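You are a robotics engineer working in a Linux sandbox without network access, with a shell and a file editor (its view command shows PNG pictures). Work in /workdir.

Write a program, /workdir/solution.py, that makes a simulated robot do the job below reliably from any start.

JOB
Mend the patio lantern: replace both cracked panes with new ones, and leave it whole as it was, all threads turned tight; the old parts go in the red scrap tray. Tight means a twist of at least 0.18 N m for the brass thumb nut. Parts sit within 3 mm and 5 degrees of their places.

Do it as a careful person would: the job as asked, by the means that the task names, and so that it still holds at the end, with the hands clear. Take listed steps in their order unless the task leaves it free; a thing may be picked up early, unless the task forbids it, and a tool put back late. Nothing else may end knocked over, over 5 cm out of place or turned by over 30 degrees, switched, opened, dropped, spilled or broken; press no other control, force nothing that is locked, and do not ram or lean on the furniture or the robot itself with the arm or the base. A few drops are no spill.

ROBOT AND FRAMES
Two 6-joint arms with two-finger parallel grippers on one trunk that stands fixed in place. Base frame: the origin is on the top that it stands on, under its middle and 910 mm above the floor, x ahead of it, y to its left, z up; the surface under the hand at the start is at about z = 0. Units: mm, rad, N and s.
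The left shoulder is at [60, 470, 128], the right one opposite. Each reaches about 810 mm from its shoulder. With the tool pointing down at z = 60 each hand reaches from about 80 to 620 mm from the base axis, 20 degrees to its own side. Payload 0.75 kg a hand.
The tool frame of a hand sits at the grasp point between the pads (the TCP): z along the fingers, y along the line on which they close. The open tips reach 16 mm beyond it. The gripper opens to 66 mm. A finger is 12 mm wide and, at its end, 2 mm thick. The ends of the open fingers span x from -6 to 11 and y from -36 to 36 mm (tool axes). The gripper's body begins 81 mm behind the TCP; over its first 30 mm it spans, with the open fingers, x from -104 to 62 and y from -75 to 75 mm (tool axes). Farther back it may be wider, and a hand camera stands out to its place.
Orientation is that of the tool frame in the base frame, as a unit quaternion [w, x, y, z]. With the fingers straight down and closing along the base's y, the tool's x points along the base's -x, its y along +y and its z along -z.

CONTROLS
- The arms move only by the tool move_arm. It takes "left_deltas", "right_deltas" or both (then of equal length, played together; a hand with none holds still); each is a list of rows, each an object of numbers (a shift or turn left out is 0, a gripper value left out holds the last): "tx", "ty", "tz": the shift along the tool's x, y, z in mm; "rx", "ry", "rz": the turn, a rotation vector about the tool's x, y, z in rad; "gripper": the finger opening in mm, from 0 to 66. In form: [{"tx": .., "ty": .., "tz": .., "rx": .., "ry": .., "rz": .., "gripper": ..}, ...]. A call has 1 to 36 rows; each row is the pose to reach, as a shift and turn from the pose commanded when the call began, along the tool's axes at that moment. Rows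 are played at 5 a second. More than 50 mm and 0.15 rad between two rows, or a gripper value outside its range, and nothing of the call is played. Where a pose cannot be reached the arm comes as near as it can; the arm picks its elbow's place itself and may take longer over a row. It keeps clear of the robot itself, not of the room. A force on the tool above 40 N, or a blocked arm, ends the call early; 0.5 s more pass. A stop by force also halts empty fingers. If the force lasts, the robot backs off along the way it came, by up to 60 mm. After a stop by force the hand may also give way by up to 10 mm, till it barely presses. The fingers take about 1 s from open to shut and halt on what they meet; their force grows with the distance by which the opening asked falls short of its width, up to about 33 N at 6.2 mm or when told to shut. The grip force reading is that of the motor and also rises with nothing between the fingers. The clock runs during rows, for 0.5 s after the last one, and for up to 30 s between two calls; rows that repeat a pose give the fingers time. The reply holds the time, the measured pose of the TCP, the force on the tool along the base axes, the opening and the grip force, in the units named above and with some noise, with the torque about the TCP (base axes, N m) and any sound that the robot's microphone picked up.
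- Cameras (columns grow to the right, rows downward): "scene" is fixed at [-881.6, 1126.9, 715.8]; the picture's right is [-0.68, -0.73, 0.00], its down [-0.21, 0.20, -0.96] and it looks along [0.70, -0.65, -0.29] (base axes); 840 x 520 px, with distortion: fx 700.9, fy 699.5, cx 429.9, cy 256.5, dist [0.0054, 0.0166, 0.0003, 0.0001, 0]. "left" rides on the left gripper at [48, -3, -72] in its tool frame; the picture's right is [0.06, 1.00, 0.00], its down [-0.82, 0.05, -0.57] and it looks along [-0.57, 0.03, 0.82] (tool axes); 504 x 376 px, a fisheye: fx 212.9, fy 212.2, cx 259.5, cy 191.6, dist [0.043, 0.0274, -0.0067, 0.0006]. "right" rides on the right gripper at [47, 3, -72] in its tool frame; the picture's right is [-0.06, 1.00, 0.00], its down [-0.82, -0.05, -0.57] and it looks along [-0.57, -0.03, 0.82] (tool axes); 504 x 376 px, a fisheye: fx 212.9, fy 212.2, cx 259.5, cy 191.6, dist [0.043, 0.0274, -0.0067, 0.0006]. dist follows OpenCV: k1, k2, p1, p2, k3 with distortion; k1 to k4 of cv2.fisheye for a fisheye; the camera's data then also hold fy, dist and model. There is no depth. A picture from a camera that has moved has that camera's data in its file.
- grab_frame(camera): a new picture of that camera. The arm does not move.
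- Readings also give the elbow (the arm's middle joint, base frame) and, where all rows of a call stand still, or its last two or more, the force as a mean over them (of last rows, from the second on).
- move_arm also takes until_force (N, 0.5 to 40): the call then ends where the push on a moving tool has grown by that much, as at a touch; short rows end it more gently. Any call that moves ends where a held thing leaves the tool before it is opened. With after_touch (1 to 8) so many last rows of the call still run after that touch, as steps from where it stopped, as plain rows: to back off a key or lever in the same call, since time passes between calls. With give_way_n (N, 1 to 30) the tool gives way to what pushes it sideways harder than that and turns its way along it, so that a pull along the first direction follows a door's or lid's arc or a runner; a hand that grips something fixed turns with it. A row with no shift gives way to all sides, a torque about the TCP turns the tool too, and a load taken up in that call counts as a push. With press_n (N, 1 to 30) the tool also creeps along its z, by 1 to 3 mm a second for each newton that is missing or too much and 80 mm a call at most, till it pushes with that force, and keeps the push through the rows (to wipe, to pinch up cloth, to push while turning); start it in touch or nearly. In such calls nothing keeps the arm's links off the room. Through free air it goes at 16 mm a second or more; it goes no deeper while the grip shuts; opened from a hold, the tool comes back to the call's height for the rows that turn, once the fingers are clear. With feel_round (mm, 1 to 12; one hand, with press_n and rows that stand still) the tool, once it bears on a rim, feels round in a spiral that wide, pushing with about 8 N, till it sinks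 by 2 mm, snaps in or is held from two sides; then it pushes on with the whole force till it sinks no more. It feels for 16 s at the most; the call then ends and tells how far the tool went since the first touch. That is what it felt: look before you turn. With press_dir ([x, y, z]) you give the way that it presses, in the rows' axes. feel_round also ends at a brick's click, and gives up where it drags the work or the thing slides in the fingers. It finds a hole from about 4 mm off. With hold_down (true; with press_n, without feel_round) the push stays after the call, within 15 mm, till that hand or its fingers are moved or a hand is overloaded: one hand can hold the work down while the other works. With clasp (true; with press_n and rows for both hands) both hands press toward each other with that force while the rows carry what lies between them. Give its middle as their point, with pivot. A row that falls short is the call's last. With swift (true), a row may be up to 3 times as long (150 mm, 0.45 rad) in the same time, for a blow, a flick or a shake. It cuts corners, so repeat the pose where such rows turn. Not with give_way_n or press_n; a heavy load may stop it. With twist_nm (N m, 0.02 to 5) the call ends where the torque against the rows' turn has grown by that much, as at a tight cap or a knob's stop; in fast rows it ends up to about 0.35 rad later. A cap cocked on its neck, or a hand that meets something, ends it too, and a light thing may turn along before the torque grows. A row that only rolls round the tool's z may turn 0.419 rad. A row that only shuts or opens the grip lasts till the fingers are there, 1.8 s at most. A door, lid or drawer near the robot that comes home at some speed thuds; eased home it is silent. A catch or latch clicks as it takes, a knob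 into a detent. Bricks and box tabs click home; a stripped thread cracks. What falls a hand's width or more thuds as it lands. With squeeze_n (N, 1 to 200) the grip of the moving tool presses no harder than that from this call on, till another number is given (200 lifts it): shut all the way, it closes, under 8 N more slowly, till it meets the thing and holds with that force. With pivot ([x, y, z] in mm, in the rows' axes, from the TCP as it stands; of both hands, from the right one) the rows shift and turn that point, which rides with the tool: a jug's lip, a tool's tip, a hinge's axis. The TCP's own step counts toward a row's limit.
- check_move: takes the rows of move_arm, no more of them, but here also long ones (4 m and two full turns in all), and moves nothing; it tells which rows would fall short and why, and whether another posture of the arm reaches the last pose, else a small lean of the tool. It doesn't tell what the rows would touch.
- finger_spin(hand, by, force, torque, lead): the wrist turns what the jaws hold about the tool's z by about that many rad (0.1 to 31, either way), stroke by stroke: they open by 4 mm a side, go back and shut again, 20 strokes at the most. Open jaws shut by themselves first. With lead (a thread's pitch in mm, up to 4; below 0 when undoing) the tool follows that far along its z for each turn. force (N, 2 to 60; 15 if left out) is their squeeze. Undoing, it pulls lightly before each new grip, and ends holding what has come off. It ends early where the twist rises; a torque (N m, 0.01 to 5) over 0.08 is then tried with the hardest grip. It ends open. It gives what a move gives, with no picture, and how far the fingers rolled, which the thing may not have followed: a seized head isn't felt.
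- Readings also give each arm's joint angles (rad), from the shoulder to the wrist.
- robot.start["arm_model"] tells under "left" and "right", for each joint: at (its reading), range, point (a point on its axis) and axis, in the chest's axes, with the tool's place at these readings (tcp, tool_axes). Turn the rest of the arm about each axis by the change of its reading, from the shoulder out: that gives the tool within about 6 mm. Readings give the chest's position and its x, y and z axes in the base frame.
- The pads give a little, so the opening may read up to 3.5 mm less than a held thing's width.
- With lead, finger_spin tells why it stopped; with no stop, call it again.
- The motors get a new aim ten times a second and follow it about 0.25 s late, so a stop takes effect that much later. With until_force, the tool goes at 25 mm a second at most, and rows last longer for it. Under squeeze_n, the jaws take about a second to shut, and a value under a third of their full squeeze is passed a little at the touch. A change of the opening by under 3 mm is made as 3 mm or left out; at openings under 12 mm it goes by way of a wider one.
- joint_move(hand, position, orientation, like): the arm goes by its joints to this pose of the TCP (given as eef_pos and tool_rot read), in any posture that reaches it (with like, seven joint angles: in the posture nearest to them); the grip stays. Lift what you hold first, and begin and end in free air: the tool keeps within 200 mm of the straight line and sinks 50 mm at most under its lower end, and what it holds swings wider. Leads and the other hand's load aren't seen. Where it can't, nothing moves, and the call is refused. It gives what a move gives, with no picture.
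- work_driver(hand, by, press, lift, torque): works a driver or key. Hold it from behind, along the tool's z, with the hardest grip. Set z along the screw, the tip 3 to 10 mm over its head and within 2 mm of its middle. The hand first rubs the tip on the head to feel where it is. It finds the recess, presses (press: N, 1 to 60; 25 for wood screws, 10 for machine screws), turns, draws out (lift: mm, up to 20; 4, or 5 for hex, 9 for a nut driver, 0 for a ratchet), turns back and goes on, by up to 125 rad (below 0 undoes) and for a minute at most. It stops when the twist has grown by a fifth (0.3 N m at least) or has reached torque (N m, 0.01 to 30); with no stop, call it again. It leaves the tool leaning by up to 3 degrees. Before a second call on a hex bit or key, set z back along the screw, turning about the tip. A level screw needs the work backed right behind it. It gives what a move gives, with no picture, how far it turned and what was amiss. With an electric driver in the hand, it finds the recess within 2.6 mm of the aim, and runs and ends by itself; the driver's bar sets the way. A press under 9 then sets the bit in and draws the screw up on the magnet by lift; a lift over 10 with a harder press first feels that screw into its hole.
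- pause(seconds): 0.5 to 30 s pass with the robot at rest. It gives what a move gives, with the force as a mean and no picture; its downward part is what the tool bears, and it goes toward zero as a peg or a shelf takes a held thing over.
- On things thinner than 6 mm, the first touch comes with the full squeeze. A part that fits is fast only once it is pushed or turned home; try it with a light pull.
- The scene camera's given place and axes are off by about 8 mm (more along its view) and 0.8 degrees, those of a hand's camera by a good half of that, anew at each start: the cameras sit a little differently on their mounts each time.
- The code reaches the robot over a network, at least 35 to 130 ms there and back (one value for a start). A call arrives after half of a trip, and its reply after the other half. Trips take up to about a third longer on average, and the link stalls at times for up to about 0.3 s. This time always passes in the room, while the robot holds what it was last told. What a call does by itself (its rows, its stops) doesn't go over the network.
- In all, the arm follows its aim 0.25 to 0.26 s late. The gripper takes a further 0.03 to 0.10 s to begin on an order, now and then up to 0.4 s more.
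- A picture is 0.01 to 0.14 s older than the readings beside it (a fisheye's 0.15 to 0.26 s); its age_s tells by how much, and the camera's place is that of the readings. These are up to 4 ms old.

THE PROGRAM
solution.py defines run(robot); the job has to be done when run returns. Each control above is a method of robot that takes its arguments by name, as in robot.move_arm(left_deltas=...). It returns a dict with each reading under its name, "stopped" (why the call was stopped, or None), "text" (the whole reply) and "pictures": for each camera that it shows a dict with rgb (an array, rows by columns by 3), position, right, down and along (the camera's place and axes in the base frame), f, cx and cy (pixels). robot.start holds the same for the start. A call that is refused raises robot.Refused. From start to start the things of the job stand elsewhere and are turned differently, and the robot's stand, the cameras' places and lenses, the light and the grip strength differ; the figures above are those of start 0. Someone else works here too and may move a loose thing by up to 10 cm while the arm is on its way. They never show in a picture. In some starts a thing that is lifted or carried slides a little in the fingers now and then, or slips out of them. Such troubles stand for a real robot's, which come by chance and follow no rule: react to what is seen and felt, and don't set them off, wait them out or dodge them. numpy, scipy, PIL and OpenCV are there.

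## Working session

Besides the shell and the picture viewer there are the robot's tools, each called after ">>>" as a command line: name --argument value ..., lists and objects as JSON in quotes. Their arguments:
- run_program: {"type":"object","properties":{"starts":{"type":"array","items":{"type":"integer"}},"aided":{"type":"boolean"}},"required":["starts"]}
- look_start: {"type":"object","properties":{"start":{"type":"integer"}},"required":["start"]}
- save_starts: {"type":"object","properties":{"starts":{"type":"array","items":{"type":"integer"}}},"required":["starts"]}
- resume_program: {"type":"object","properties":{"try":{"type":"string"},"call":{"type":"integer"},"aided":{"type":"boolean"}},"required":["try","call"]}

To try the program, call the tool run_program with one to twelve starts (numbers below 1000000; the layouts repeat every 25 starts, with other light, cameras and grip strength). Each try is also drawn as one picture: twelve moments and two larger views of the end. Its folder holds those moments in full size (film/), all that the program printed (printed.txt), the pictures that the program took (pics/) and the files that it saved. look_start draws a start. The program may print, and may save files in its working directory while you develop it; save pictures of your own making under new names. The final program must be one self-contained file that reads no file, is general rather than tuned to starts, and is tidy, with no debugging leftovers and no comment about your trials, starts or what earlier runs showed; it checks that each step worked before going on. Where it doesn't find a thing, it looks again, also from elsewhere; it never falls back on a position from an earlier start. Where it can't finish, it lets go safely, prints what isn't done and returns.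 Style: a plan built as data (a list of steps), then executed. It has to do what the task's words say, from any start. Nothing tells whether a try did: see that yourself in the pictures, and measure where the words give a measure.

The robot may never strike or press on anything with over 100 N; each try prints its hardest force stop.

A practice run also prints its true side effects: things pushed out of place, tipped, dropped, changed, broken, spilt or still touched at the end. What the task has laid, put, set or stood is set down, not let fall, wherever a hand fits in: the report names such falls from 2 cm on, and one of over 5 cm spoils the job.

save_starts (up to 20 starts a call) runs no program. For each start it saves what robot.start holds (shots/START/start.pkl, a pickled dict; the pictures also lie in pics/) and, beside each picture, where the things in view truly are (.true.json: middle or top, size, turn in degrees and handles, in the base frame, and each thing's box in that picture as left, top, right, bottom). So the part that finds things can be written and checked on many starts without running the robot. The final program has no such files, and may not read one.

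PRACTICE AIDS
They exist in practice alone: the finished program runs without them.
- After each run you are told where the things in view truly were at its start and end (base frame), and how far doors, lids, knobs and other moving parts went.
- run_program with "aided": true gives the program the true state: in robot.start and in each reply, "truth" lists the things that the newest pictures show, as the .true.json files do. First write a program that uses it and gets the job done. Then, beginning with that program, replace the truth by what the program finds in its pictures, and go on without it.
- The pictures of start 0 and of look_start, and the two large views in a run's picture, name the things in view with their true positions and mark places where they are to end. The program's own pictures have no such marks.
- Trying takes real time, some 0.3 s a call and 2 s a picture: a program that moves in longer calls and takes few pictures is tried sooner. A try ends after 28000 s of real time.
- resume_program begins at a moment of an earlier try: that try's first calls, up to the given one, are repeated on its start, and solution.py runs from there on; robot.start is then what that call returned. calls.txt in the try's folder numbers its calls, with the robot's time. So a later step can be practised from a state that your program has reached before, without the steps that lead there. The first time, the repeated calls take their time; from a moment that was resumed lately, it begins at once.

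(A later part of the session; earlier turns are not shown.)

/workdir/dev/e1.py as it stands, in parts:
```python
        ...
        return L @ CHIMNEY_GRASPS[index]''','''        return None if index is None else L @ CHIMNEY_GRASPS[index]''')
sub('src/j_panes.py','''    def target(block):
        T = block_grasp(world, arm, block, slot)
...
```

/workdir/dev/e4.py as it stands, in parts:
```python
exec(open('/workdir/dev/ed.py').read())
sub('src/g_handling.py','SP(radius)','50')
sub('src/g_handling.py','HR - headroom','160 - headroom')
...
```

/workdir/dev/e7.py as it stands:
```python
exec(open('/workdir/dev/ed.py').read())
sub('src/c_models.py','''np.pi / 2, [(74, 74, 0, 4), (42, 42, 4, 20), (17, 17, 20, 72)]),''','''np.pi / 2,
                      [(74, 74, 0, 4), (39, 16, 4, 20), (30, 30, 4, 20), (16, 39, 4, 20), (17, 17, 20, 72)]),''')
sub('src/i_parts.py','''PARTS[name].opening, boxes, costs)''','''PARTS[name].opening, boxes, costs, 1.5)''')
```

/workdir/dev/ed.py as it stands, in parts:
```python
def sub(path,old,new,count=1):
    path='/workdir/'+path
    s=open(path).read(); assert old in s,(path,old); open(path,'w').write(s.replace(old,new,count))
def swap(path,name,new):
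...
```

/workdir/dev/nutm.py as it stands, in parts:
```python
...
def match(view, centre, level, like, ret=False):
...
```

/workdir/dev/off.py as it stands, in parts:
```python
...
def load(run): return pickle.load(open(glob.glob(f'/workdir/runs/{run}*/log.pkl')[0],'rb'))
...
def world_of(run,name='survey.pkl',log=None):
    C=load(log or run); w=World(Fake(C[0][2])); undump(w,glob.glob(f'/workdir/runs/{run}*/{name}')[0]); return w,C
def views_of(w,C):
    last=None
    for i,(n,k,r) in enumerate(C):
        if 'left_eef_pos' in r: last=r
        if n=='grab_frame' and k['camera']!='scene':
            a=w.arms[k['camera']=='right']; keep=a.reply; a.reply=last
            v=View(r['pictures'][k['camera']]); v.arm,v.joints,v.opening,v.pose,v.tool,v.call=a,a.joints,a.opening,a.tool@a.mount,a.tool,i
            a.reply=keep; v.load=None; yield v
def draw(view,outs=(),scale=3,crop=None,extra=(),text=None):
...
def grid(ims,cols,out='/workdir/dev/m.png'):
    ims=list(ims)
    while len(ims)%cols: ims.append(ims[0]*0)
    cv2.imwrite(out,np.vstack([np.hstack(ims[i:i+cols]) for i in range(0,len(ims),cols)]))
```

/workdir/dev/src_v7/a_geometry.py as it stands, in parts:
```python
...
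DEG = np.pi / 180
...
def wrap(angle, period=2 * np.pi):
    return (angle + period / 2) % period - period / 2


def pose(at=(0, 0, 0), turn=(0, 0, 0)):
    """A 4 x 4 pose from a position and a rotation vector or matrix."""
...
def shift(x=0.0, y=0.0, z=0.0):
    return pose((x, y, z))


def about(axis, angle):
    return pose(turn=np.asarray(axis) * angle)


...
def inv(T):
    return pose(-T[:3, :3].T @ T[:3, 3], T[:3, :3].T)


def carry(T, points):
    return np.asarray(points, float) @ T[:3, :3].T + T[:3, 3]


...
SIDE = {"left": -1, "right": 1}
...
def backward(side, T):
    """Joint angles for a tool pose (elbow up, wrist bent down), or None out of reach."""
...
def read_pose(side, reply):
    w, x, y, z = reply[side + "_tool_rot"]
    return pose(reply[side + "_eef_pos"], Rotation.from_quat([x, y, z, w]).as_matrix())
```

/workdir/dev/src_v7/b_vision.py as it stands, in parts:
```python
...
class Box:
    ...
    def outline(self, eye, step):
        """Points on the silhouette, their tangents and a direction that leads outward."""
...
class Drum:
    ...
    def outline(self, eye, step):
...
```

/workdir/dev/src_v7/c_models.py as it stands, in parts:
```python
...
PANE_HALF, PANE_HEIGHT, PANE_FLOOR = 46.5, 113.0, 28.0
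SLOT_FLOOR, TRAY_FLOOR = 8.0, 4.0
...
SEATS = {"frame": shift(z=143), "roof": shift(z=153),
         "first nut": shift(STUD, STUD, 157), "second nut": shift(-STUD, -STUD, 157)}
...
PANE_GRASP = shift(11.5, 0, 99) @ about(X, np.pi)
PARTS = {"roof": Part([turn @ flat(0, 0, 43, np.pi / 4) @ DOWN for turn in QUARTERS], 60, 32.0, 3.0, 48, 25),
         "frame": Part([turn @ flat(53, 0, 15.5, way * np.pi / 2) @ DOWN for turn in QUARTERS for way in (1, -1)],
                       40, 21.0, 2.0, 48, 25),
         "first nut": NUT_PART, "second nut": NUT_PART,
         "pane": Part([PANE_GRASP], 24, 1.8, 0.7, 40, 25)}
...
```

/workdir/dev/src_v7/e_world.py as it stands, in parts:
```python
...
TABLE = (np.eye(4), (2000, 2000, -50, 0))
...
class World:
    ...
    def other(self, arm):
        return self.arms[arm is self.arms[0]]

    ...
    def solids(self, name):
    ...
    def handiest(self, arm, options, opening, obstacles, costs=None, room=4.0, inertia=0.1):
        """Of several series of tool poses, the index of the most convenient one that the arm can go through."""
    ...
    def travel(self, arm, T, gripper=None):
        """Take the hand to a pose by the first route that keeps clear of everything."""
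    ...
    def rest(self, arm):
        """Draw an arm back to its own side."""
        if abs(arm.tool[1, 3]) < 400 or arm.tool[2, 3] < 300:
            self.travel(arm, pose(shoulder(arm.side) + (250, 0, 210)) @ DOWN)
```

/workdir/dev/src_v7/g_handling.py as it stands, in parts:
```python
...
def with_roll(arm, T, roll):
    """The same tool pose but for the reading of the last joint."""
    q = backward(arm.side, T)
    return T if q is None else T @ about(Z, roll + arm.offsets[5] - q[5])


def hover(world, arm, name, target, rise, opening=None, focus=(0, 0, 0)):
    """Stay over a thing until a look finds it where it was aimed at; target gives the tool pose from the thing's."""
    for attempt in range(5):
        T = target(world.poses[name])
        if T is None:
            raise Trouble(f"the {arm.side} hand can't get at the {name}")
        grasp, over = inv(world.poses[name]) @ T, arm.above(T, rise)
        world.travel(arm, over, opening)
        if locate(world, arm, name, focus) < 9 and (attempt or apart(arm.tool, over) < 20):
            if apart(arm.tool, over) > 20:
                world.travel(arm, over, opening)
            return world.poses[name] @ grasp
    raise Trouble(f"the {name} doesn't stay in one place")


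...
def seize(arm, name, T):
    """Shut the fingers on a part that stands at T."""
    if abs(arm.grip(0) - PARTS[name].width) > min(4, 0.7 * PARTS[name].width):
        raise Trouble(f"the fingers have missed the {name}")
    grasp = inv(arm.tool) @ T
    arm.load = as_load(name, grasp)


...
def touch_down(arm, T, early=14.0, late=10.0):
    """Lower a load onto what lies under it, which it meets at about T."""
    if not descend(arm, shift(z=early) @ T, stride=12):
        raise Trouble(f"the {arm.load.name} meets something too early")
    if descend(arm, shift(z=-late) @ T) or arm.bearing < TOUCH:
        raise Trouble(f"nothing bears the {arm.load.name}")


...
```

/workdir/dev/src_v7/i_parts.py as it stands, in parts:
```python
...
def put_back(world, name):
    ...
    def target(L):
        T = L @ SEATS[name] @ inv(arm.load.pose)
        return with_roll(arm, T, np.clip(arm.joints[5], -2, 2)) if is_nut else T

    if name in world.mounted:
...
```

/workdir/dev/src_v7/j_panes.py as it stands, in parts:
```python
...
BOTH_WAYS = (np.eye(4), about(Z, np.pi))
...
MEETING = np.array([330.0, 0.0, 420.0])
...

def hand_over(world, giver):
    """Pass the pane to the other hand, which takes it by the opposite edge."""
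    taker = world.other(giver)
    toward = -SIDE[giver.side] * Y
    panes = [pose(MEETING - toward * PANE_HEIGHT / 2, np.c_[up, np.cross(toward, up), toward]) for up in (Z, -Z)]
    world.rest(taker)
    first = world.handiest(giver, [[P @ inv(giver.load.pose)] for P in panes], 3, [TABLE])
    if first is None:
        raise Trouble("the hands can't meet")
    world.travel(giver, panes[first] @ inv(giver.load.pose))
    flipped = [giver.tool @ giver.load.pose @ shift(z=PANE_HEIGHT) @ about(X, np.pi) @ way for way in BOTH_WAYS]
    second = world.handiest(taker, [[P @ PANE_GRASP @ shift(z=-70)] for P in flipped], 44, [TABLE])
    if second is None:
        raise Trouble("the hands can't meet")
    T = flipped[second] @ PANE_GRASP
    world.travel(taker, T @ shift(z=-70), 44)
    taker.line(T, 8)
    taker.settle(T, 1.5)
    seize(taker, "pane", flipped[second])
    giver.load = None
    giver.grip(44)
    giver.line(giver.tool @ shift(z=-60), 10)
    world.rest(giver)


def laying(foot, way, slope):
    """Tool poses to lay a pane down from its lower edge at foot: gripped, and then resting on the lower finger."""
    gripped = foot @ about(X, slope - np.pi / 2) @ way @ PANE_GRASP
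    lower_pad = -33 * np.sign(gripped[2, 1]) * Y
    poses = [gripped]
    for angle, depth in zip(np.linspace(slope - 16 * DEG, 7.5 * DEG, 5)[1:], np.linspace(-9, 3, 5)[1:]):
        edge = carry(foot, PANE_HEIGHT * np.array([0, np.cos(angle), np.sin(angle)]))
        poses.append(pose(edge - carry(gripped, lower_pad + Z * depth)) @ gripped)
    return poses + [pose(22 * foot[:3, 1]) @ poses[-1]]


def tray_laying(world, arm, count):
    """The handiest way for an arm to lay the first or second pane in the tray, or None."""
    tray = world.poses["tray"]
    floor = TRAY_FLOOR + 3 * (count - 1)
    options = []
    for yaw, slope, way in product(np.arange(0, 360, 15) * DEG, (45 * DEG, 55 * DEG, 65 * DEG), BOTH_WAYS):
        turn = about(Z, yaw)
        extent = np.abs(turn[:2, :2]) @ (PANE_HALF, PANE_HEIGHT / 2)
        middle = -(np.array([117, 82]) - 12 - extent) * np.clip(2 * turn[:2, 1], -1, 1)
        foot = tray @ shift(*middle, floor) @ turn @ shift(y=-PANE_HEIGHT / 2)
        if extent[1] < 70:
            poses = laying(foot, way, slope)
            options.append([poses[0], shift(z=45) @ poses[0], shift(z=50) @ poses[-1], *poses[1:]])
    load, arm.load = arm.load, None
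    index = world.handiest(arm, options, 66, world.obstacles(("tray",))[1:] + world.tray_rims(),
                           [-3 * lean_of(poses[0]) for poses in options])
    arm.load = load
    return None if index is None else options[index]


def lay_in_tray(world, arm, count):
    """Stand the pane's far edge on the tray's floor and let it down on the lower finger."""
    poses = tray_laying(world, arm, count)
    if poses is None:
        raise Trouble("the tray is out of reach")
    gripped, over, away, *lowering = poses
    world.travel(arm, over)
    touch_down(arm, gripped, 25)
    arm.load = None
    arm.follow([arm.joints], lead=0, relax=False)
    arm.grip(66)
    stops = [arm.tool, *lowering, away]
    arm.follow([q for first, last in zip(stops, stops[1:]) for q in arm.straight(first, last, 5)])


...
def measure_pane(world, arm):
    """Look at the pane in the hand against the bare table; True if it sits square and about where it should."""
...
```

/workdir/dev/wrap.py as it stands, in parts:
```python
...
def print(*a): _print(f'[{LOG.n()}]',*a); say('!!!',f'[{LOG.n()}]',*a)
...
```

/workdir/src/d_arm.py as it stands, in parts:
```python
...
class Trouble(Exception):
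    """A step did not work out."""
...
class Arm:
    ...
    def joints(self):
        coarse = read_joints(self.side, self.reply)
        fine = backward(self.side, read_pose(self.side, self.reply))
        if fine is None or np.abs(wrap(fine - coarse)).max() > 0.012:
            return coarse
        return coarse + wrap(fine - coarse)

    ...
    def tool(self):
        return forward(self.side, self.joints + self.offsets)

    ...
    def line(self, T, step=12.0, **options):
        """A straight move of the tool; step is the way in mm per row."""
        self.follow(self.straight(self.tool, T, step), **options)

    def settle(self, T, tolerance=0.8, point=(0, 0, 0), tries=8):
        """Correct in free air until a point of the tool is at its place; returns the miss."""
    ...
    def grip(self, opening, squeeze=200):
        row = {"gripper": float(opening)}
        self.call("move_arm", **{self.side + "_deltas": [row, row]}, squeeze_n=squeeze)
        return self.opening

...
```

```bash
cd /workdir && cat > /tmp/e2.py <<'EOF'
exec(open('/workdir/dev/ed.py').read())
swap('src/j_panes.py','hand_over','''
def hand_over(world, giver):
    """Hold the pane out flat, so that its weight doesn't turn it, and take its far edge with the other hand."""
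    taker = world.other(giver)
    toward = -SIDE[giver.side] * Y
    panes = [pose(MEETING - toward * PANE_HEIGHT / 2, np.c_[edge, np.cross(toward, edge), toward]) for edge in (X, -X)]
    world.rest(taker)
    first = world.handiest(giver, [[P @ inv(giver.load.pose)] for P in panes], 3, [TABLE])
    if first is None:
        raise Trouble("the hands can't meet")
    world.travel(giver, panes[first] @ inv(giver.load.pose))
    flipped = [giver.tool @ giver.load.pose @ shift(z=PANE_HEIGHT) @ about(X, np.pi) @ way for way in BOTH_WAYS]
    second = world.handiest(taker, [[P @ PANE_GRASP @ shift(z=-70)] for P in flipped], 60, [TABLE])
    if second is None:
        raise Trouble("the hands can't meet")
    T = flipped[second] @ PANE_GRASP
    world.travel(taker, T @ shift(z=-70), 60)
    for depth in (0, 20, 40):
        taker.grip(60)
        taker.line(T @ shift(z=depth), 8)
        taker.settle(T @ shift(z=depth), 1.5)
        if taker.grip(0) > PARTS["pane"].width / 2:
            break
    seize(taker, "pane", flipped[second])
    giver.load = None
    giver.grip(60)
    giver.line(giver.tool @ shift(z=-60), 10)
    world.rest(giver)
    measure_pane(world, taker)
''')
sub('src/j_panes.py','''def laying(foot, way, slope):
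    """Tool poses to lay a pane down from its lower edge at foot: gripped, and then resting on the lower finger."""
    gripped = foot @ about(X, slope - np.pi / 2) @ way @ PANE_GRASP
''','''def laying(foot, grasp, slope):
    """Tool poses to lay a pane down from its lower edge at foot: gripped, and then resting on the lower finger."""
    gripped = foot @ about(X, slope - np.pi / 2) @ grasp
''')
sub('src/j_panes.py','''    tray = world.poses["tray"]
    floor = TRAY_FLOOR + 3 * (count - 1)
''','''    tray, load = world.poses["tray"], arm.load
    floor, grasp = TRAY_FLOOR + 3 * (count - 1), inv(load.pose) if load else PANE_GRASP
''')
sub('src/j_panes.py','poses = laying(foot, way, slope)','poses = laying(foot, way @ grasp, slope)')
sub('src/j_panes.py','    load, arm.load = arm.load, None\n    index = world.handiest(arm, options, 66','    arm.load = None\n    index = world.handiest(arm, options, 66')
sub('src/j_panes.py','touch_down(arm, gripped, 25)','touch_down(arm, gripped, 25, 30)')
EOF
python3 /tmp/e2.py; awk '/=== STEP 13/,/=== STEP 14/' runs/044_start64/out.txt | grep -v descend | cut -c1-200 | head -70
```

```text
=== STEP 13 call 597 t 1133: put back the first nut
[600 t1142] match_nut left d 153 s 0.96 (299.7,559.5,0.0 yaw 0.0 tilt 0.0) mid [299.73 559.51   8.5 ] <brass thumb nut [307.0, 557.0, 9.0] -57.0 0> <brass thumb nut [376.0, 558.0, 9.0] -69.0 0> 
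[604 t1150] approach left first nut at (299.7,559.5,18.5 yaw 0.0 tilt 0.0) err [-0.18 -0.69  0.38 -0.04 -0.06  0.34] q [ 0.35 -0.06  2.41 -0.02  0.74  0.3 ] 
[605 t1152] seize left first nut F [-0.3 -0.1 -0.2] o 24.2 
[609 t1160] recognise left lantern (222.2,69.0,2.3 yaw 48.5 tilt 0.8) q 0.70 n 42 <patio lantern [226.0, 66.0, 85.0] -130.0 0> 
[609 t1160] measure_load True first nut in hand [ 0.45  0.07 17.48 -0.21  0.5  -0.34] 
[621 t1178] jiggle 22 -> [219.07 143.29 170.64] bear 4.8 
[628 t1186] recognise left lantern NONE<patio lantern [226.0, 66.0, 85.0] -130.0 0> 
[631 t1191] recognise left lantern (222.2,67.1,0.6 yaw 50.4 tilt 0.2) q 1.00 n 139 <patio lantern [226.0, 66.0, 85.0] -130.0 0> 
[634 t1195] recognise left lantern (218.8,68.6,1.1 yaw 51.5 tilt 0.5) q 0.75 n 43 <patio lantern [226.0, 66.0, 85.0] -130.0 0> (1.0s)
[634 t1195] measure_load True first nut in hand [ 0.83  0.04 17.14 -0.03  0.57 -0.34] 
[644 t1211] jiggle 22 -> [208.46 142.51 170.85] bear 1.2 
[651 t1219] recognise left lantern NONE<patio lantern [226.0, 66.0, 85.0] -130.0 0> (1.0s)
[654 t1224] recognise left lantern (222.5,66.9,0.7 yaw 50.4 tilt 0.1) q 1.00 n 138 <patio lantern [226.0, 66.0, 85.0] -130.0 0> 
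[657 t1228] recognise left lantern (219.5,68.5,1.3 yaw 51.5 tilt 0.6) q 0.71 n 41 <patio lantern [226.0, 66.0, 85.0] -130.0 0> (1.1s)
[657 t1228] measure_load True first nut in hand [ 0.94  0.03 17.   -0.03  0.62 -0.34] 
[668 t1245] jiggle 22 -> [209.13 142.67 170.92] bear 7.1 
[672 t1250] recognise left lantern NONE<patio lantern [226.0, 66.0, 85.0] -130.0 0> 
[675 t1255] recognise left lantern (222.1,66.4,0.7 yaw 50.5 tilt 0.1) q 1.00 n 138 <patio lantern [226.0, 66.0, 85.0] -130.0 0> 
[678 t1258] recognise left lantern NONE<patio lantern [226.0, 66.0, 85.0] -130.0 0> 
[681 t1263] recognise left lantern (221.5,66.8,0.4 yaw 50.4 tilt 0.0) q 1.00 n 142 <patio lantern [226.0, 66.0, 85.0] -130.0 0> 
[682 t1266] measure_load True first nut in hand [ 1.01  0.1  16.29 -0.45  0.31 -0.34] 
[692 t1281] jiggle 22 -> [213.58 138.56 171.45] bear 7.0 
[696 t1286] recognise left lantern (219.0,68.9,1.2 yaw 51.3 tilt 0.6) q 0.72 n 43 <patio lantern [226.0, 66.0, 85.0] -130.0 0> (1.1s)
[696 t1286] measure_load True first nut in hand [ 0.02  0.18 17.26 -0.47  1.78 -0.34] 
[707 t1303] jiggle 22 -> [209.66 142.86 170.72] bear 2.9 
[713 t1310] recognise left lantern NONE<patio lantern [226.0, 66.0, 85.0] -130.0 0> (1.0s)
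[716 t1315] recognise left lantern (222.4,66.6,0.6 yaw 50.5 tilt 0.1) q 1.00 n 137 <patio lantern [226.0, 66.0, 85.0] -130.0 0> 
[719 t1319] recognise left lantern NONE<patio lantern [226.0, 66.0, 85.0] -130.0 0> (1.1s)
[722 t1324] recognise left lantern (222.5,66.7,0.2 yaw 50.4 tilt 0.1) q 0.99 n 141 <patio lantern [226.0, 66.0, 85.0] -130.0 0> 
[723 t1326] measure_load True first nut in hand [ 0.58  0.31 16.2  -0.91  1.4  -0.34] 
[733 t1342] jiggle 22 -> [213.75 140.59 171.43] bear 0.9 
=== STEP 14 call 741 t 1352: tighten the first nut
```

```bash
cd /workdir && ls runs/044_start64/pics | sed -n 1,200p | tr '\n' ' ' | cut -c1-1500; cat > dev/t75.py <<'EOF'
exec(open('/workdir/dev/off.py').read())
w,C=world_of('044_start64','step13.pkl')
ims=[]
for v in views_of(w,C):
    if v.call in (609,628,631,634) or 745>v.call>741 or (v.call>780 and len(ims)<6):
        L=w.poses['lantern']; o=outline(v,inv(v.pose)@L,w.solids('lantern'))
        ims.append(draw(v,[(o,inv(v.pose)@L)],scale=1.5,text=f'{v.call} q5 {v.joints[5]:.2f} z {v.tool[2,3]:.0f}'))
grid(ims[:6],2)
EOF
python3 dev/t75.py
```

```text
000_left.json 000_left.png 000_right.json 000_right.png 000_scene.json 000_scene.png 004_left.json 004_left.png 010_right.json 010_right.png 013_right.json 013_right.png 017_left.json 017_left.png 020_right.json 020_right.png 024_left.json 024_left.png 030_right.json 030_right.png 034_right.json 034_right.png 037_right.json 037_right.png 041_right.json 041_right.png 045_right.json 045_right.png 049_right.json 049_right.png 053_right.json 053_right.png 060_left.json 060_left.png 064_left.json 064_left.png 068_left.json 068_left.png 072_left.json 072_left.png 076_left.json 076_left.png 080_left.json 080_left.png 084_left.json 084_left.png 089_left.json 089_left.png 1000_left.json 1000_left.png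 103_left.json 103_left.png 107_left.json 107_left.png 126_left.json 126_left.png 131_left.json 131_left.png 171_left.json 171_left.png 187_left.json 187_left.png 193_left.json 193_left.png 237_left.json 237_left.png 252_left.json 252_left.png 257_left.json 257_left.png 270_left.json 270_left.png 287_left.json 287_left.png 291_left.json 291_left.png 301_left.json 301_left.png 322_left.json 322_left.png 325_right.json 325_right.png 330_left.json 330_left.png 369_right.json 369_right.png 373_right.json 373_right.png 379_left.json 379_left.png 422_right.json 422_right.png 426_left.json 426_left.png 434_left.json 434_left.png 438_left.json 438_left.png 441_left.json 441_left.png 485_left.json 485_left.png 488_left.json 488_left.png 496_left.json 496_left.png 500_left.json 500_left.png 503_left
```

View /workdir/dev/m.png

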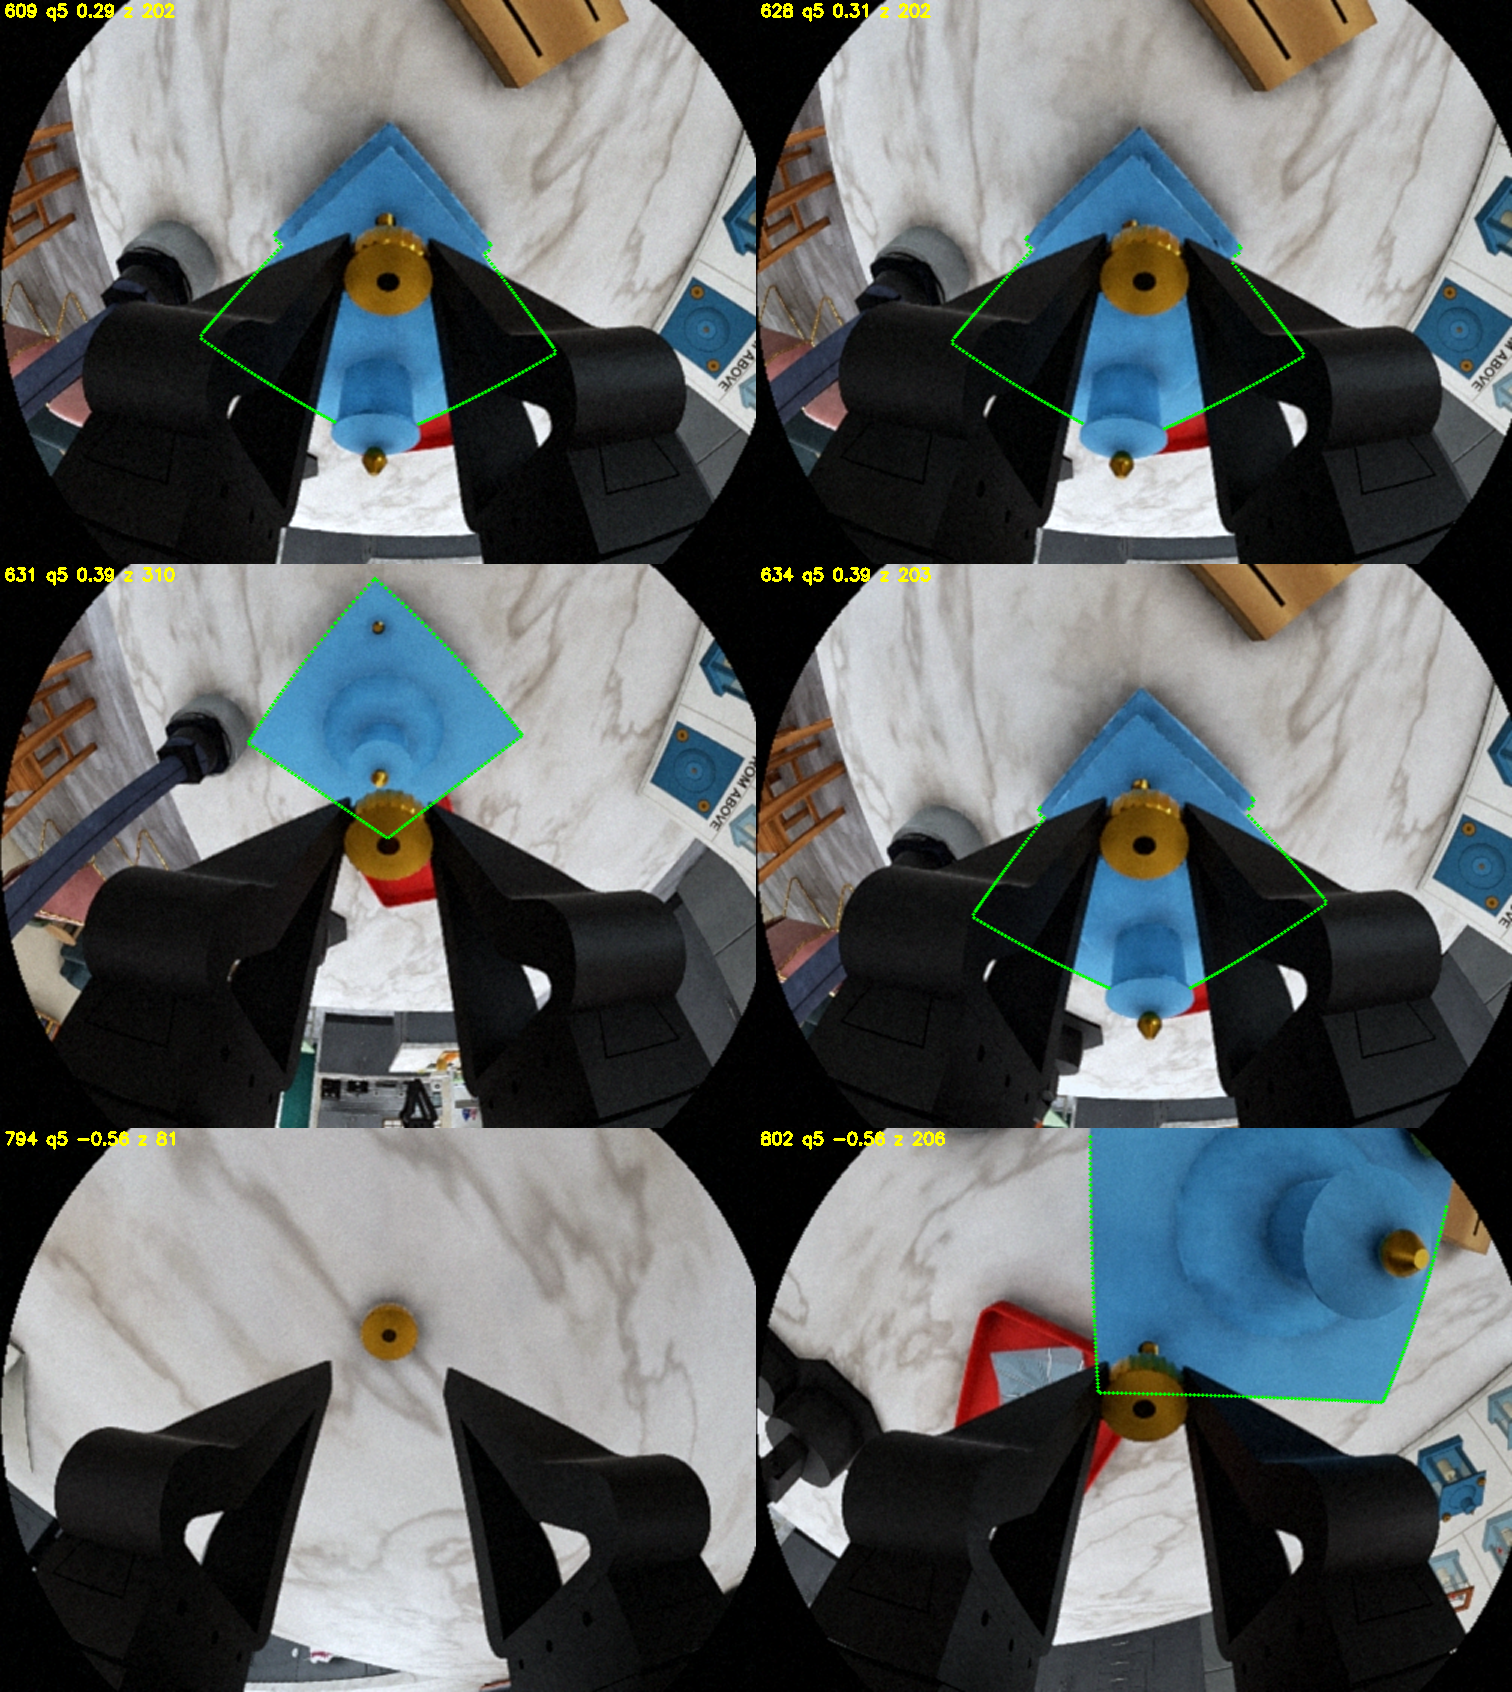

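```bash
cd /workdir && cat > dev/t76.py <<'EOF'
exec(open('/workdir/dev/off.py').read())
import re,os
rows=[]
for d in sorted(glob.glob('/workdir/runs/04[4]_*')+glob.glob('/workdir/runs/03[35]_*')):
    run=os.path.basename(d)
    txt=open(d+'/out.txt').read().split('\n')
    step=None; recs=[]
    for l in txt:
        m=re.match(r'=== STEP (\d+)',l)
        if m: step=int(m.group(1))
        m=re.match(r'\[(\d+) t\d+\] recognise (\w+) lantern (NONE|\((\S+?),(\S+?),\S+ yaw (\S+) .* q (\S+) n (\d+))',l)
        if m and step in (3,4,13,14,15,16): recs.append((step,int(m.group(1)),m.group(2),m.group(7),m.group(8),m.group(4),m.group(5)))
    if not recs: continue
    C=load(run); last=None
    for step,call,side,q,n,x,y in recs:
        if x: last=np.array([float(x),float(y)])
        r=C[call-1][2]
        if side+'_eef_pos' not in r or last is None: continue
        T=read_pose(side,r)
        if T[2,3]>240: continue
        to=last-T[:2,3]; ang=wrap(np.arctan2(T[1,0],T[0,0])-np.arctan2(to[1],to[0]))/DEG
        rows.append((step in(13,15),abs(ang),float(q or 0),int(n or 0),run,step))
for held in (True,False):
    print('held',held)
    for a in range(0,180,15):
        R=[r for r in rows if r[0]==held and a<=r[1]<a+15]
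        if R: print(a,len(R),'n min/med',min(r[3] for r in R),int(np.median([r[3] for r in R])),'q min/med',min(r[2] for r in R),np.median([r[2] for r in R]))
EOF
python3 dev/t76.py
```

```text
held True
0 10 n min/med 104 140 q min/med 0.99 1.0
15 5 n min/med 120 130 q min/med 1.0 1.0
30 6 n min/med 117 126 q min/med 1.0 1.0
45 4 n min/med 78 113 q min/med 0.76 1.0
60 2 n min/med 78 90 q min/med 0.86 0.89
75 2 n min/med 84 100 q min/med 0.99 0.995
90 2 n min/med 123 132 q min/med 0.9 0.95
105 2 n min/med 141 156 q min/med 0.77 0.885
120 6 n min/med 140 157 q min/med 0.81 0.98
135 4 n min/med 94 109 q min/med 0.96 0.99
150 8 n min/med 51 78 q min/med 0.94 1.0
165 28 n min/med 0 20 q min/med 0.0 0.35
held False
0 11 n min/med 171 191 q min/med 0.71 0.87
15 17 n min/med 150 204 q min/med 0.71 0.98
30 11 n min/med 163 181 q min/med 0.8 0.98
45 3 n min/med 157 169 q min/med 0.77 0.93
60 7 n min/med 128 141 q min/med 0.91 0.93
75 6 n min/med 130 155 q min/med 0.96 0.975
90 5 n min/med 166 206 q min/med 0.93 0.96
105 6 n min/med 186 206 q min/med 0.83 0.9299999999999999
120 10 n min/med 181 210 q min/med 0.74 0.9299999999999999
135 11 n min/med 130 179 q min/med 0.89 0.96
150 16 n min/med 92 134 q min/med 0.89 0.965
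165 15 n min/med 63 103 q min/med 0.92 0.97
```

```bash
cd /workdir && cat > dev/t77.py <<'EOF'
exec(open('/workdir/dev/off.py').read())
import re,os
rows=[]
for d in sorted(glob.glob('/workdir/runs/04[4]_*')+glob.glob('/workdir/runs/03[35]_*')):
    run=os.path.basename(d); C=None
    for sec in open(d+'/out.txt').read().split('=== STEP ')[1:]:
        if int(sec.split()[0]) not in (13,15): continue
        C=C or load(run)
        ms=list(re.finditer(r'\[(\d+) t\d+\] recognise (\w+) lantern \((\S+?),(\S+?),\S+ yaw (\S+) .* q (\S+) n (\d+)',sec.split('descend')[0]))
        pre=sec.split('measure_load')[0]
        ms=list(re.finditer(r'\[(\d+) t\d+\] recognise (\w+) lantern \((\S+?),(\S+?),\S+ yaw (\S+) .* q (\S+) n (\d+)',pre))
        if not ms: continue
        m=ms[-1]; T=read_pose(m.group(2),C[int(m.group(1))-1][2]); last=np.array([float(m.group(3)),float(m.group(4))])
        to=last-T[:2,3]; ang=wrap(np.arctan2(T[1,0],T[0,0])-np.arctan2(to[1],to[0]))/DEG
        rows.append((round(abs(ang)),m.group(6),m.group(7),sec.count('jiggle'),sec.count('measure_load'),run,round(T[2,3])))
for r in sorted(rows): print(*r)
EOF
python3 dev/t77.py | awk '{printf "%s%s", $0, (NR%3==0?"\n":"  |  ")}'
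```

```text
2 1.00 127 0 1 044_start62 196  |  2 1.00 137 2 3 035_start57 310  |  3 1.00 138 0 1 044_start63 202
3 1.00 166 0 1 044_start68 204  |  4 0.99 146 2 2 033_start42 205  |  4 1.00 136 1 1 044_start66 204
5 1.00 138 0 1 044_start67 203  |  5 1.00 145 0 1 035_start52 201  |  9 1.00 143 1 1 035_start51 206
16 1.00 130 1 1 035_start60 202  |  17 1.00 143 0 1 035_start57 204  |  19 1.00 125 0 1 033_start35 203
24 1.00 120 0 1 044_start70 200  |  30 1.00 118 0 1 033_start31 203  |  30 1.00 151 2 2 035_start61 203
31 1.00 148 0 1 044_start69 203  |  35 1.00 134 1 1 033_start48 203  |  37 1.00 119 0 1 035_start58 203
38 1.00 117 0 1 033_start44 203  |  45 1.00 128 0 1 035_start59 204  |  46 1.00 98 0 1 033_start49 204
48 1.00 141 0 1 044_start64 207  |  68 0.92 78 0 1 033_start45 200  |  73 0.86 102 0 1 033_start47 202
79 0.99 117 0 1 035_start55 204  |  85 1.00 84 0 1 033_start46 204  |  92 1.00 123 0 1 044_start71 202
104 0.90 142 0 1 044_start71 204  |  115 1.00 171 0 1 035_start55 205  |  116 0.77 141 1 1 033_start46 205
125 0.81 172 0 1 044_start69 204  |  128 0.98 183 2 3 033_start47 202  |  130 0.97 140 1 1 044_start67 202
131 0.98 155 0 1 033_start45 201  |  139 1.00 184 0 1 033_start49 202  |  145 0.99 97 0 1 044_start62 205
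146 0.99 94 0 1 033_start31 200  |  149 0.96 122 0 1 033_start44 200  |  152 0.99 89 0 1 044_start66 204
152 1.00 102 1 1 035_start58 202  |  158 1.00 51 1 1 044_start68 204  |  160 1.00 93 0 1 035_start59 207
164 1.00 75 1 1 035_start61 208  |  165 0.94 58 0 1 033_start42 202  |  165 0.96 67 0 1 035_start60 206
165 1.00 81 0 1 033_start35 205  |  171 0.96 47 3 3 035_start52 203  |  176 0.91 48 2 3 033_start48 204
176 0.97 74 1 1 044_start70 202  |  176 0.98 53 0 1 035_start51 201  |  177 0.70 40 2 2 044_start63 204
178 0.70 42 6 6 044_start64 203  |  
```

```bash
cd /workdir && cat > /tmp/e3.py <<'EOF'
exec(open('/workdir/dev/ed.py').read())
sub('src/i_parts.py','''        T = L @ SEATS[name] @ inv(arm.load.pose)
        return with_roll(arm, T, np.clip(arm.joints[5], -2, 2)) if is_nut else T
''','''        T = L @ SEATS[name] @ inv(arm.load.pose)
        return facing(arm, T, L[:3, 3]) if is_nut else T
''')
sub('src/g_handling.py','''def hover(world''','''def facing(arm, T, point):
    """The same tool pose, rolled so that the hand's camera stands out toward a point."""
    x, y, _ = carry(inv(T), point)
    q = backward(arm.side, T @ about(Z, np.arctan2(y, x)))
    return T if q is None else with_roll(arm, T, np.clip(q[5], -2.4, 2.4))


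def hover(world''')
EOF
python3 /tmp/e3.py; cat dev/t69.py dev/x4.py; grep -h "slipped" runs/0{3[3-9],4}*/printed.txt | cut -c1-120; grep -l "slipped" runs/0{3[3-9],4}*/printed.txt
```

```text
exec(open('/workdir/dev/off.py').read())
s=int(sys.argv[1])
w,C=world_of(f'041_start{s}','step20.pkl')
L=w.poses['lantern']; name='first nut'
def setq(arm,q):
    T=forward(arm.side,q); s=SIDE[arm.side]
    x,y,z,w=Rotation.from_matrix(T[:3,:3]).as_quat()
    arm.reply=dict(arm.reply); arm.reply[arm.side+'_eef_pos']=T[:3,3].tolist(); arm.reply[arm.side+'_tool_rot']=[w,x,y,z]
    qq=q*[s,1,1,s,1,s]; arm.reply[arm.side+'_joint angles']=np.insert(qq,2,0).tolist()
for a in w.arms: setq(a,a.need(pose(shoulder(a.side)+(250,0,210))@DOWN))
def can(T):
    w.poses[name]=T
    for i,a in enumerate((w.worker,w.other(w.worker))):
        G=part_grasp(w,a,name,T)
        if G is not None: return (str(int(round(lean_of(G)/DEG/10))) if i==0 else 'abcde'[int(round(lean_of(G)/DEG/10))])
    return '#'
t0=time.time()
print('roof')
for y in range(70,-1,-10):
    print(''.join((can(flat(*carry(L,(x,y,0))[:2],157,0)) if np.hypot(x,y)>52 and np.hypot(x-52.5,y-52.5)>15 else '.') for x in range(0,71,10)))
print(time.time()-t0)
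print('table')
for x in range(560,0,-45):
    row=''
    for y in range(400,-501,-45):
        p=np.array([x,y,0.]); lv=w.level(p)
        near=min(box_gap(p+Z*5,w.poses[n],KINDS[n].hull[0]) for n in ('lantern','block'))
        row+= '.' if near<12 else can(flat(x,y,lv,0))
    print(x,row,flush=True)
print(time.time()-t0)
def main(robot):
    w=steps(robot,0,3)
    arm=w.worker; name='first nut'; rng=np.random.default_rng(int(abs(w.poses['lantern'][0,3])*10))
    def one(w,k):
        fetch(w,name)
        S=seat_of(w,name); L=w.poses['lantern']; out=unit((S-L)[:3,3]*(1,1,0)); here=arm.tool[:3,3]
        if k==0: at=S[:3,3]+np.cross(Z,out)*18-out*14+Z*32; way=np.zeros(3)
        elif k==1: at=S[:3,3]+out*14+Z*32; way=unit((here-at)*(1,1,0))*30
        elif k==2: at=L[:3,3]+unit((here-L[:3,3])*(1,1,0))*105+Z*188; way=np.zeros(3)
        elif k==3: at=w.poses['block'][:3,3]+(20,10,150); way=np.zeros(3)
        else:
            at=here+(S[:3,3]-here)*rng.uniform(0.1,0.7); at[2]=rng.uniform(120,190); way=unit((S[:3,3]-here)*(1,1,0))*40*rng.choice([-1,1])
        T=with_roll(arm,pose(at)@inv(arm.load.pose),0)
        T=arm.above(T,1); w.travel(arm,T)
        arm.load=None
        if way.any(): arm.line(pose(way)@T,14,gripper=38)
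        else: arm.grip(38)
        arm.call('pause',seconds=1.5)
        say('DROPPED',k,at,way)
        note_fall(w,name,arm.tool)
    for k in range(7):
        if not perform(w,Step(f'drop {k}',one,(k,))): return
        dump(w,f'step{20+k}.pkl'); say(f'=== STEP {20+k} call {LOG.n()}')
        if not perform(w,Step(f'gather {k}',gather_fallen,())): return
    perform(w,PLAN[13])
[255] take off the frame: the frame has slipped out of the fingers
[154] take off the first nut: the first nut has slipped out of the fingers
[213] take off the second nut: the second nut has slipped out of the fingers
[132] take off the first nut: the first nut has slipped out of the fingers
[227] take off the second nut: the second nut has slipped out of the fingers
[579] put back the frame: the frame has slipped out of the fingers
[459] put back the frame: the frame has slipped out of the fingers
[592] put back the first nut: the first nut has slipped out of the fingers
runs/033_start46/printed.txt
runs/035_start50/printed.txt
runs/035_start54/printed.txt
runs/035_start56/printed.txt
runs/035_start57/printed.txt
runs/044_start71/printed.txt
runs/044_start72/printed.txt
```

```bash
cd /workdir && for s in 57 58 59; do echo "== $s"; grep -E "DROPPED|!!!|=== STEP|match_nut" runs/042_start$s/out.txt | cut -c1-190 | tail -14; done; awk '/=== STEP 13/,0' runs/044_start72/out.txt | grep -v descend | cut -c1-200 | head -30
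```

```text
== 57
DROPPED 1 [192.15  36.88 188.95] [29.67  4.46 -0.  ]
=== STEP 21 call 222
[225 t476] match_nut left d 447 s 0.87 (83.2,45.0,0.0 yaw 0.0 tilt 0.0) mid [83.2  45.03  8.5 ] <brass thumb nut [83.0, 48.0, 12.0] -22.0 90> <brass thumb nut [213.0, 199.0, 165.0] 37.0 0> 
!!! [226] gather 1: the right hand can't get at the first nut
[229 t489] match_nut left d 350 s 0.89 (82.1,44.6,0.0 yaw 0.0 tilt 0.0) mid [82.11 44.62  8.5 ] <brass thumb nut [83.0, 48.0, 12.0] -22.0 90> <brass thumb nut [213.0, 199.0, 165.0] 37.0 0> 
!!! [230] gather 1: the right hand can't get at the first nut
[233 t505] match_nut left d 350 s 0.89 (82.6,44.8,0.0 yaw 0.0 tilt 0.0) mid [82.6  44.75  8.5 ] <brass thumb nut [83.0, 48.0, 12.0] -22.0 90> <brass thumb nut [213.0, 199.0, 165.0] 37.0 0> 
!!! [234] gather 1: the right hand can't get at the first nut
[237 t520] match_nut left d 350 s 0.89 (82.3,44.6,0.0 yaw 0.0 tilt 0.0) mid [82.34 44.63  8.5 ] <brass thumb nut [83.0, 48.0, 12.0] -22.0 90> <brass thumb nut [213.0, 199.0, 165.0] 37.0 0> 
!!! [238] gather 1: the right hand can't get at the first nut
[241 t536] match_nut left d 350 s 0.89 (82.1,44.4,0.0 yaw 0.0 tilt 0.0) mid [82.05 44.45  8.5 ] <brass thumb nut [83.0, 48.0, 12.0] -22.0 90> <brass thumb nut [213.0, 199.0, 165.0] 37.0 0> 
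!!! [242] gather 1: the right hand can't get at the first nut
[245 t552] match_nut left d 349 s 0.89 (82.3,45.2,0.0 yaw 0.0 tilt 0.0) mid [82.25 45.17  8.5 ] <brass thumb nut [83.0, 48.0, 12.0] -22.0 90> <brass thumb nut [213.0, 199.0, 165.0] 37.0 0> 
!!! [246] gather 1: the right hand can't get at the first nut
== 58
DROPPED 1 [227.72 -63.11 190.38] [ 18.19 -23.85  -0.  ]
=== STEP 21 call 169
[175 t376] match_nut right d 469 s 0.81 (106.1,-37.8,0.0 yaw 0.0 tilt 0.0) mid [106.11 -37.75   8.5 ] <brass thumb nut [106.0, -41.0, 12.0] -115.0 90> <brass thumb nut [180.0, -220.0, 165.0]
!!! [177] gather 1: the left hand can't get at the first nut
[180 t396] match_nut right d 349 s 0.86 (107.5,-36.3,0.0 yaw 0.0 tilt 0.0) mid [107.54 -36.25   8.5 ] <brass thumb nut [106.0, -41.0, 12.0] -115.0 90> <brass thumb nut [180.0, -220.0, 165.0]
!!! [181] gather 1: the left hand can't get at the first nut
[184 t412] match_nut right d 351 s 0.86 (108.2,-36.0,0.0 yaw 0.0 tilt 0.0) mid [108.22 -36.03   8.5 ] <brass thumb nut [106.0, -41.0, 12.0] -115.0 90> <brass thumb nut [180.0, -220.0, 165.0]
!!! [185] gather 1: the left hand can't get at the first nut
[188 t427] match_nut right d 349 s 0.86 (108.2,-36.1,0.0 yaw 0.0 tilt 0.0) mid [108.2  -36.06   8.5 ] <brass thumb nut [106.0, -41.0, 12.0] -115.0 90> <brass thumb nut [180.0, -220.0, 165.0]
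!!! [189] gather 1: the left hand can't get at the first nut
[192 t443] match_nut right d 349 s 0.86 (108.2,-36.0,0.0 yaw 0.0 tilt 0.0) mid [108.22 -36.04   8.5 ] <brass thumb nut [106.0, -41.0, 12.0] -115.0 90> <brass thumb nut [180.0, -220.0, 165.0]
!!! [193] gather 1: the left hand can't get at the first nut
[196 t458] match_nut right d 350 s 0.86 (108.3,-36.3,0.0 yaw 0.0 tilt 0.0) mid [108.31 -36.28   8.5 ] <brass thumb nut [106.0, -41.0, 12.0] -115.0 90> <brass thumb nut [180.0, -220.0, 165.0]
!!! [197] gather 1: the left hand can't get at the first nut
== 59
DROPPED 2 [ 294.73 -175.55  188.49] [0. 0. 0.]
=== STEP 22 call 317
[323 t748] match_nut right d 292 s 0.87 (261.2,-161.2,0.0 yaw 0.0 tilt 0.0) mid [ 261.17 -161.2     8.5 ] <brass thumb nut [204.0, -72.0, 165.0] -43.0 0> <brass thumb nut [261.0, -162.0, 12.
!!! [324] gather 2: the left hand can't get at the first nut
[327 t761] match_nut right d 348 s 0.85 (260.5,-164.8,0.0 yaw 0.0 tilt 0.0) mid [ 260.55 -164.77    8.5 ] <brass thumb nut [204.0, -72.0, 165.0] -43.0 0> <brass thumb nut [261.0, -162.0, 12.
!!! [328] gather 2: the left hand can't get at the first nut
[331 t771] match_nut right d 349 s 0.87 (260.8,-164.1,0.0 yaw 0.0 tilt 0.0) mid [ 260.81 -164.13    8.5 ] <brass thumb nut [204.0, -72.0, 165.0] -43.0 0> <brass thumb nut [261.0, -162.0, 12.
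!!! [332] gather 2: the left hand can't get at the first nut
[335 t782] match_nut right d 350 s 0.87 (261.2,-164.5,0.0 yaw 0.0 tilt 0.0) mid [ 261.19 -164.51    8.5 ] <brass thumb nut [204.0, -72.0, 165.0] -43.0 0> <brass thumb nut [261.0, -162.0, 12.
!!! [336] gather 2: the left hand can't get at the first nut
[339 t793] match_nut right d 349 s 0.87 (260.8,-164.2,0.0 yaw 0.0 tilt 0.0) mid [ 260.83 -164.22    8.5 ] <brass thumb nut [204.0, -72.0, 165.0] -43.0 0> <brass thumb nut [261.0, -162.0, 12.
!!! [340] gather 2: the left hand can't get at the first nut
[343 t804] match_nut right d 350 s 0.88 (261.2,-163.6,0.0 yaw 0.0 tilt 0.0) mid [ 261.23 -163.6     8.5 ] <brass thumb nut [204.0, -72.0, 165.0] -43.0 0> <brass thumb nut [261.0, -162.0, 12.
!!! [344] gather 2: the left hand can't get at the first nut
=== STEP 13 call 579 t 1100: put back the first nut
[582 t1108] match_nut right d 147 s 0.96 (301.8,-589.7,0.0 yaw 0.0 tilt 0.0) mid [ 301.84 -589.67    8.5 ] <brass thumb nut [381.0, -584.0, 9.0] -24.0 0> <brass thumb nut [311.0, -586.0, 9.0] -54.0 0>
[589 t1120] approach right first nut at (301.8,-589.7,18.5 yaw 0.0 tilt 0.0) err [-0.16 -0.68 -1.06  0.08 -0.12  0.16] q [-0.43 -0.01  2.37 -0.05  0.73 -0.55] 
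[590 t1122] seize right first nut F [-2.3  0.7 -0.5] o 24.4 
   # 592 move_arm ['heard: thud, thud', 'stopped in row 15 (right hand): the held thing left the tool; the commanded pose is now the measured one']
!!! [592] put back the first nut: the first nut has slipped out of the fingers
[606 t1159] match_nut right d 670 s 0.79 (43.3,-728.2,0.0 yaw 0.0 tilt 0.0) mid [  43.27 -728.24    8.5 ] <brass thumb nut [381.0, -584.0, 9.0] -24.0 0> <brass thumb nut [72.0, -724.0, 12.0] -123.0 90
[609 t1165] match_nut right d 637 s 0.79 (45.7,-731.6,0.0 yaw 0.0 tilt 0.0) mid [  45.74 -731.6     8.5 ] <brass thumb nut [381.0, -584.0, 9.0] -24.0 0> <brass thumb nut [72.0, -724.0, 12.0] -123.0 90
[615 t1179] match_nut right d 536 s 0.89 (46.0,-726.3,0.0 yaw 0.0 tilt 0.0) mid [  45.97 -726.35    8.5 ] <brass thumb nut [381.0, -584.0, 9.0] -24.0 0> <brass thumb nut [72.0, -724.0, 12.0] -123.0 90
   # 616 move_arm ["right hand out of reach, approached as far as the arm can: row 11 (row 11: the arm would meet the robot's body; short by 13.0 mm and 0.017 rad)"]
!!! [616] put back the first nut: the right arm was stopped on its way
   # 618 move_arm ["right hand out of reach, approached as far as the arm can: row 1 (row 1: the arm would meet the robot's body; short by 20.0 mm and 0.052 rad)"]
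!!! [618] put back the first nut: the right arm was stopped on its way
   # 620 move_arm ["right hand out of reach, approached as far as the arm can: row 1 (row 1: the arm would meet the robot's body; short by 19.0 mm and 0.052 rad)"]
!!! [620] put back the first nut: the right arm was stopped on its way
   # 622 move_arm ["right hand out of reach, approached as far as the arm can: row 1 (row 1: the arm would meet the robot's body; short by 18.0 mm and 0.052 rad)"]
!!! [622] put back the first nut: the right arm was stopped on its way
   # 624 move_arm ["right hand out of reach, approached as far as the arm can: row 1 (row 1: the arm would meet the robot's body; short by 19.0 mm and 0.052 rad)"]
!!! [624] put back the first nut: the right arm was stopped on its way
!!! [624] GAVE UP at 13
```

```bash
cd /workdir && grep -n "\.width" src/*.py
```

```text
src/d_arm.py:41:        if self.load and self.opening < max(PARTS[self.load.name].width - 6, 0.7):
src/f_finding.py:16:            if 0.3 < width / kind.width < 2.2 and np.all((WORK_AREA[0] < at[:2]) & (at[:2] < WORK_AREA[1]))
src/f_finding.py:31:    guesses = search(view, seeds[:6] + ([] if last is None else [last]), solids, kind.period, min(0.6 * kind.width, 63))
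src/g_handling.py:64:    if abs(arm.grip(0) - PARTS[name].width) > min(4, 0.7 * PARTS[name].width):
src/h_walking.py:85:    if abs(arm.grip(0) - PARTS["roof"].width) > 4:
src/i_parts.py:157:    if abs(arm.grip(0, squeeze) - NUT_PART.width) > 4:
src/j_panes.py:83:        if taker.grip(0) > PARTS["pane"].width / 2:
```

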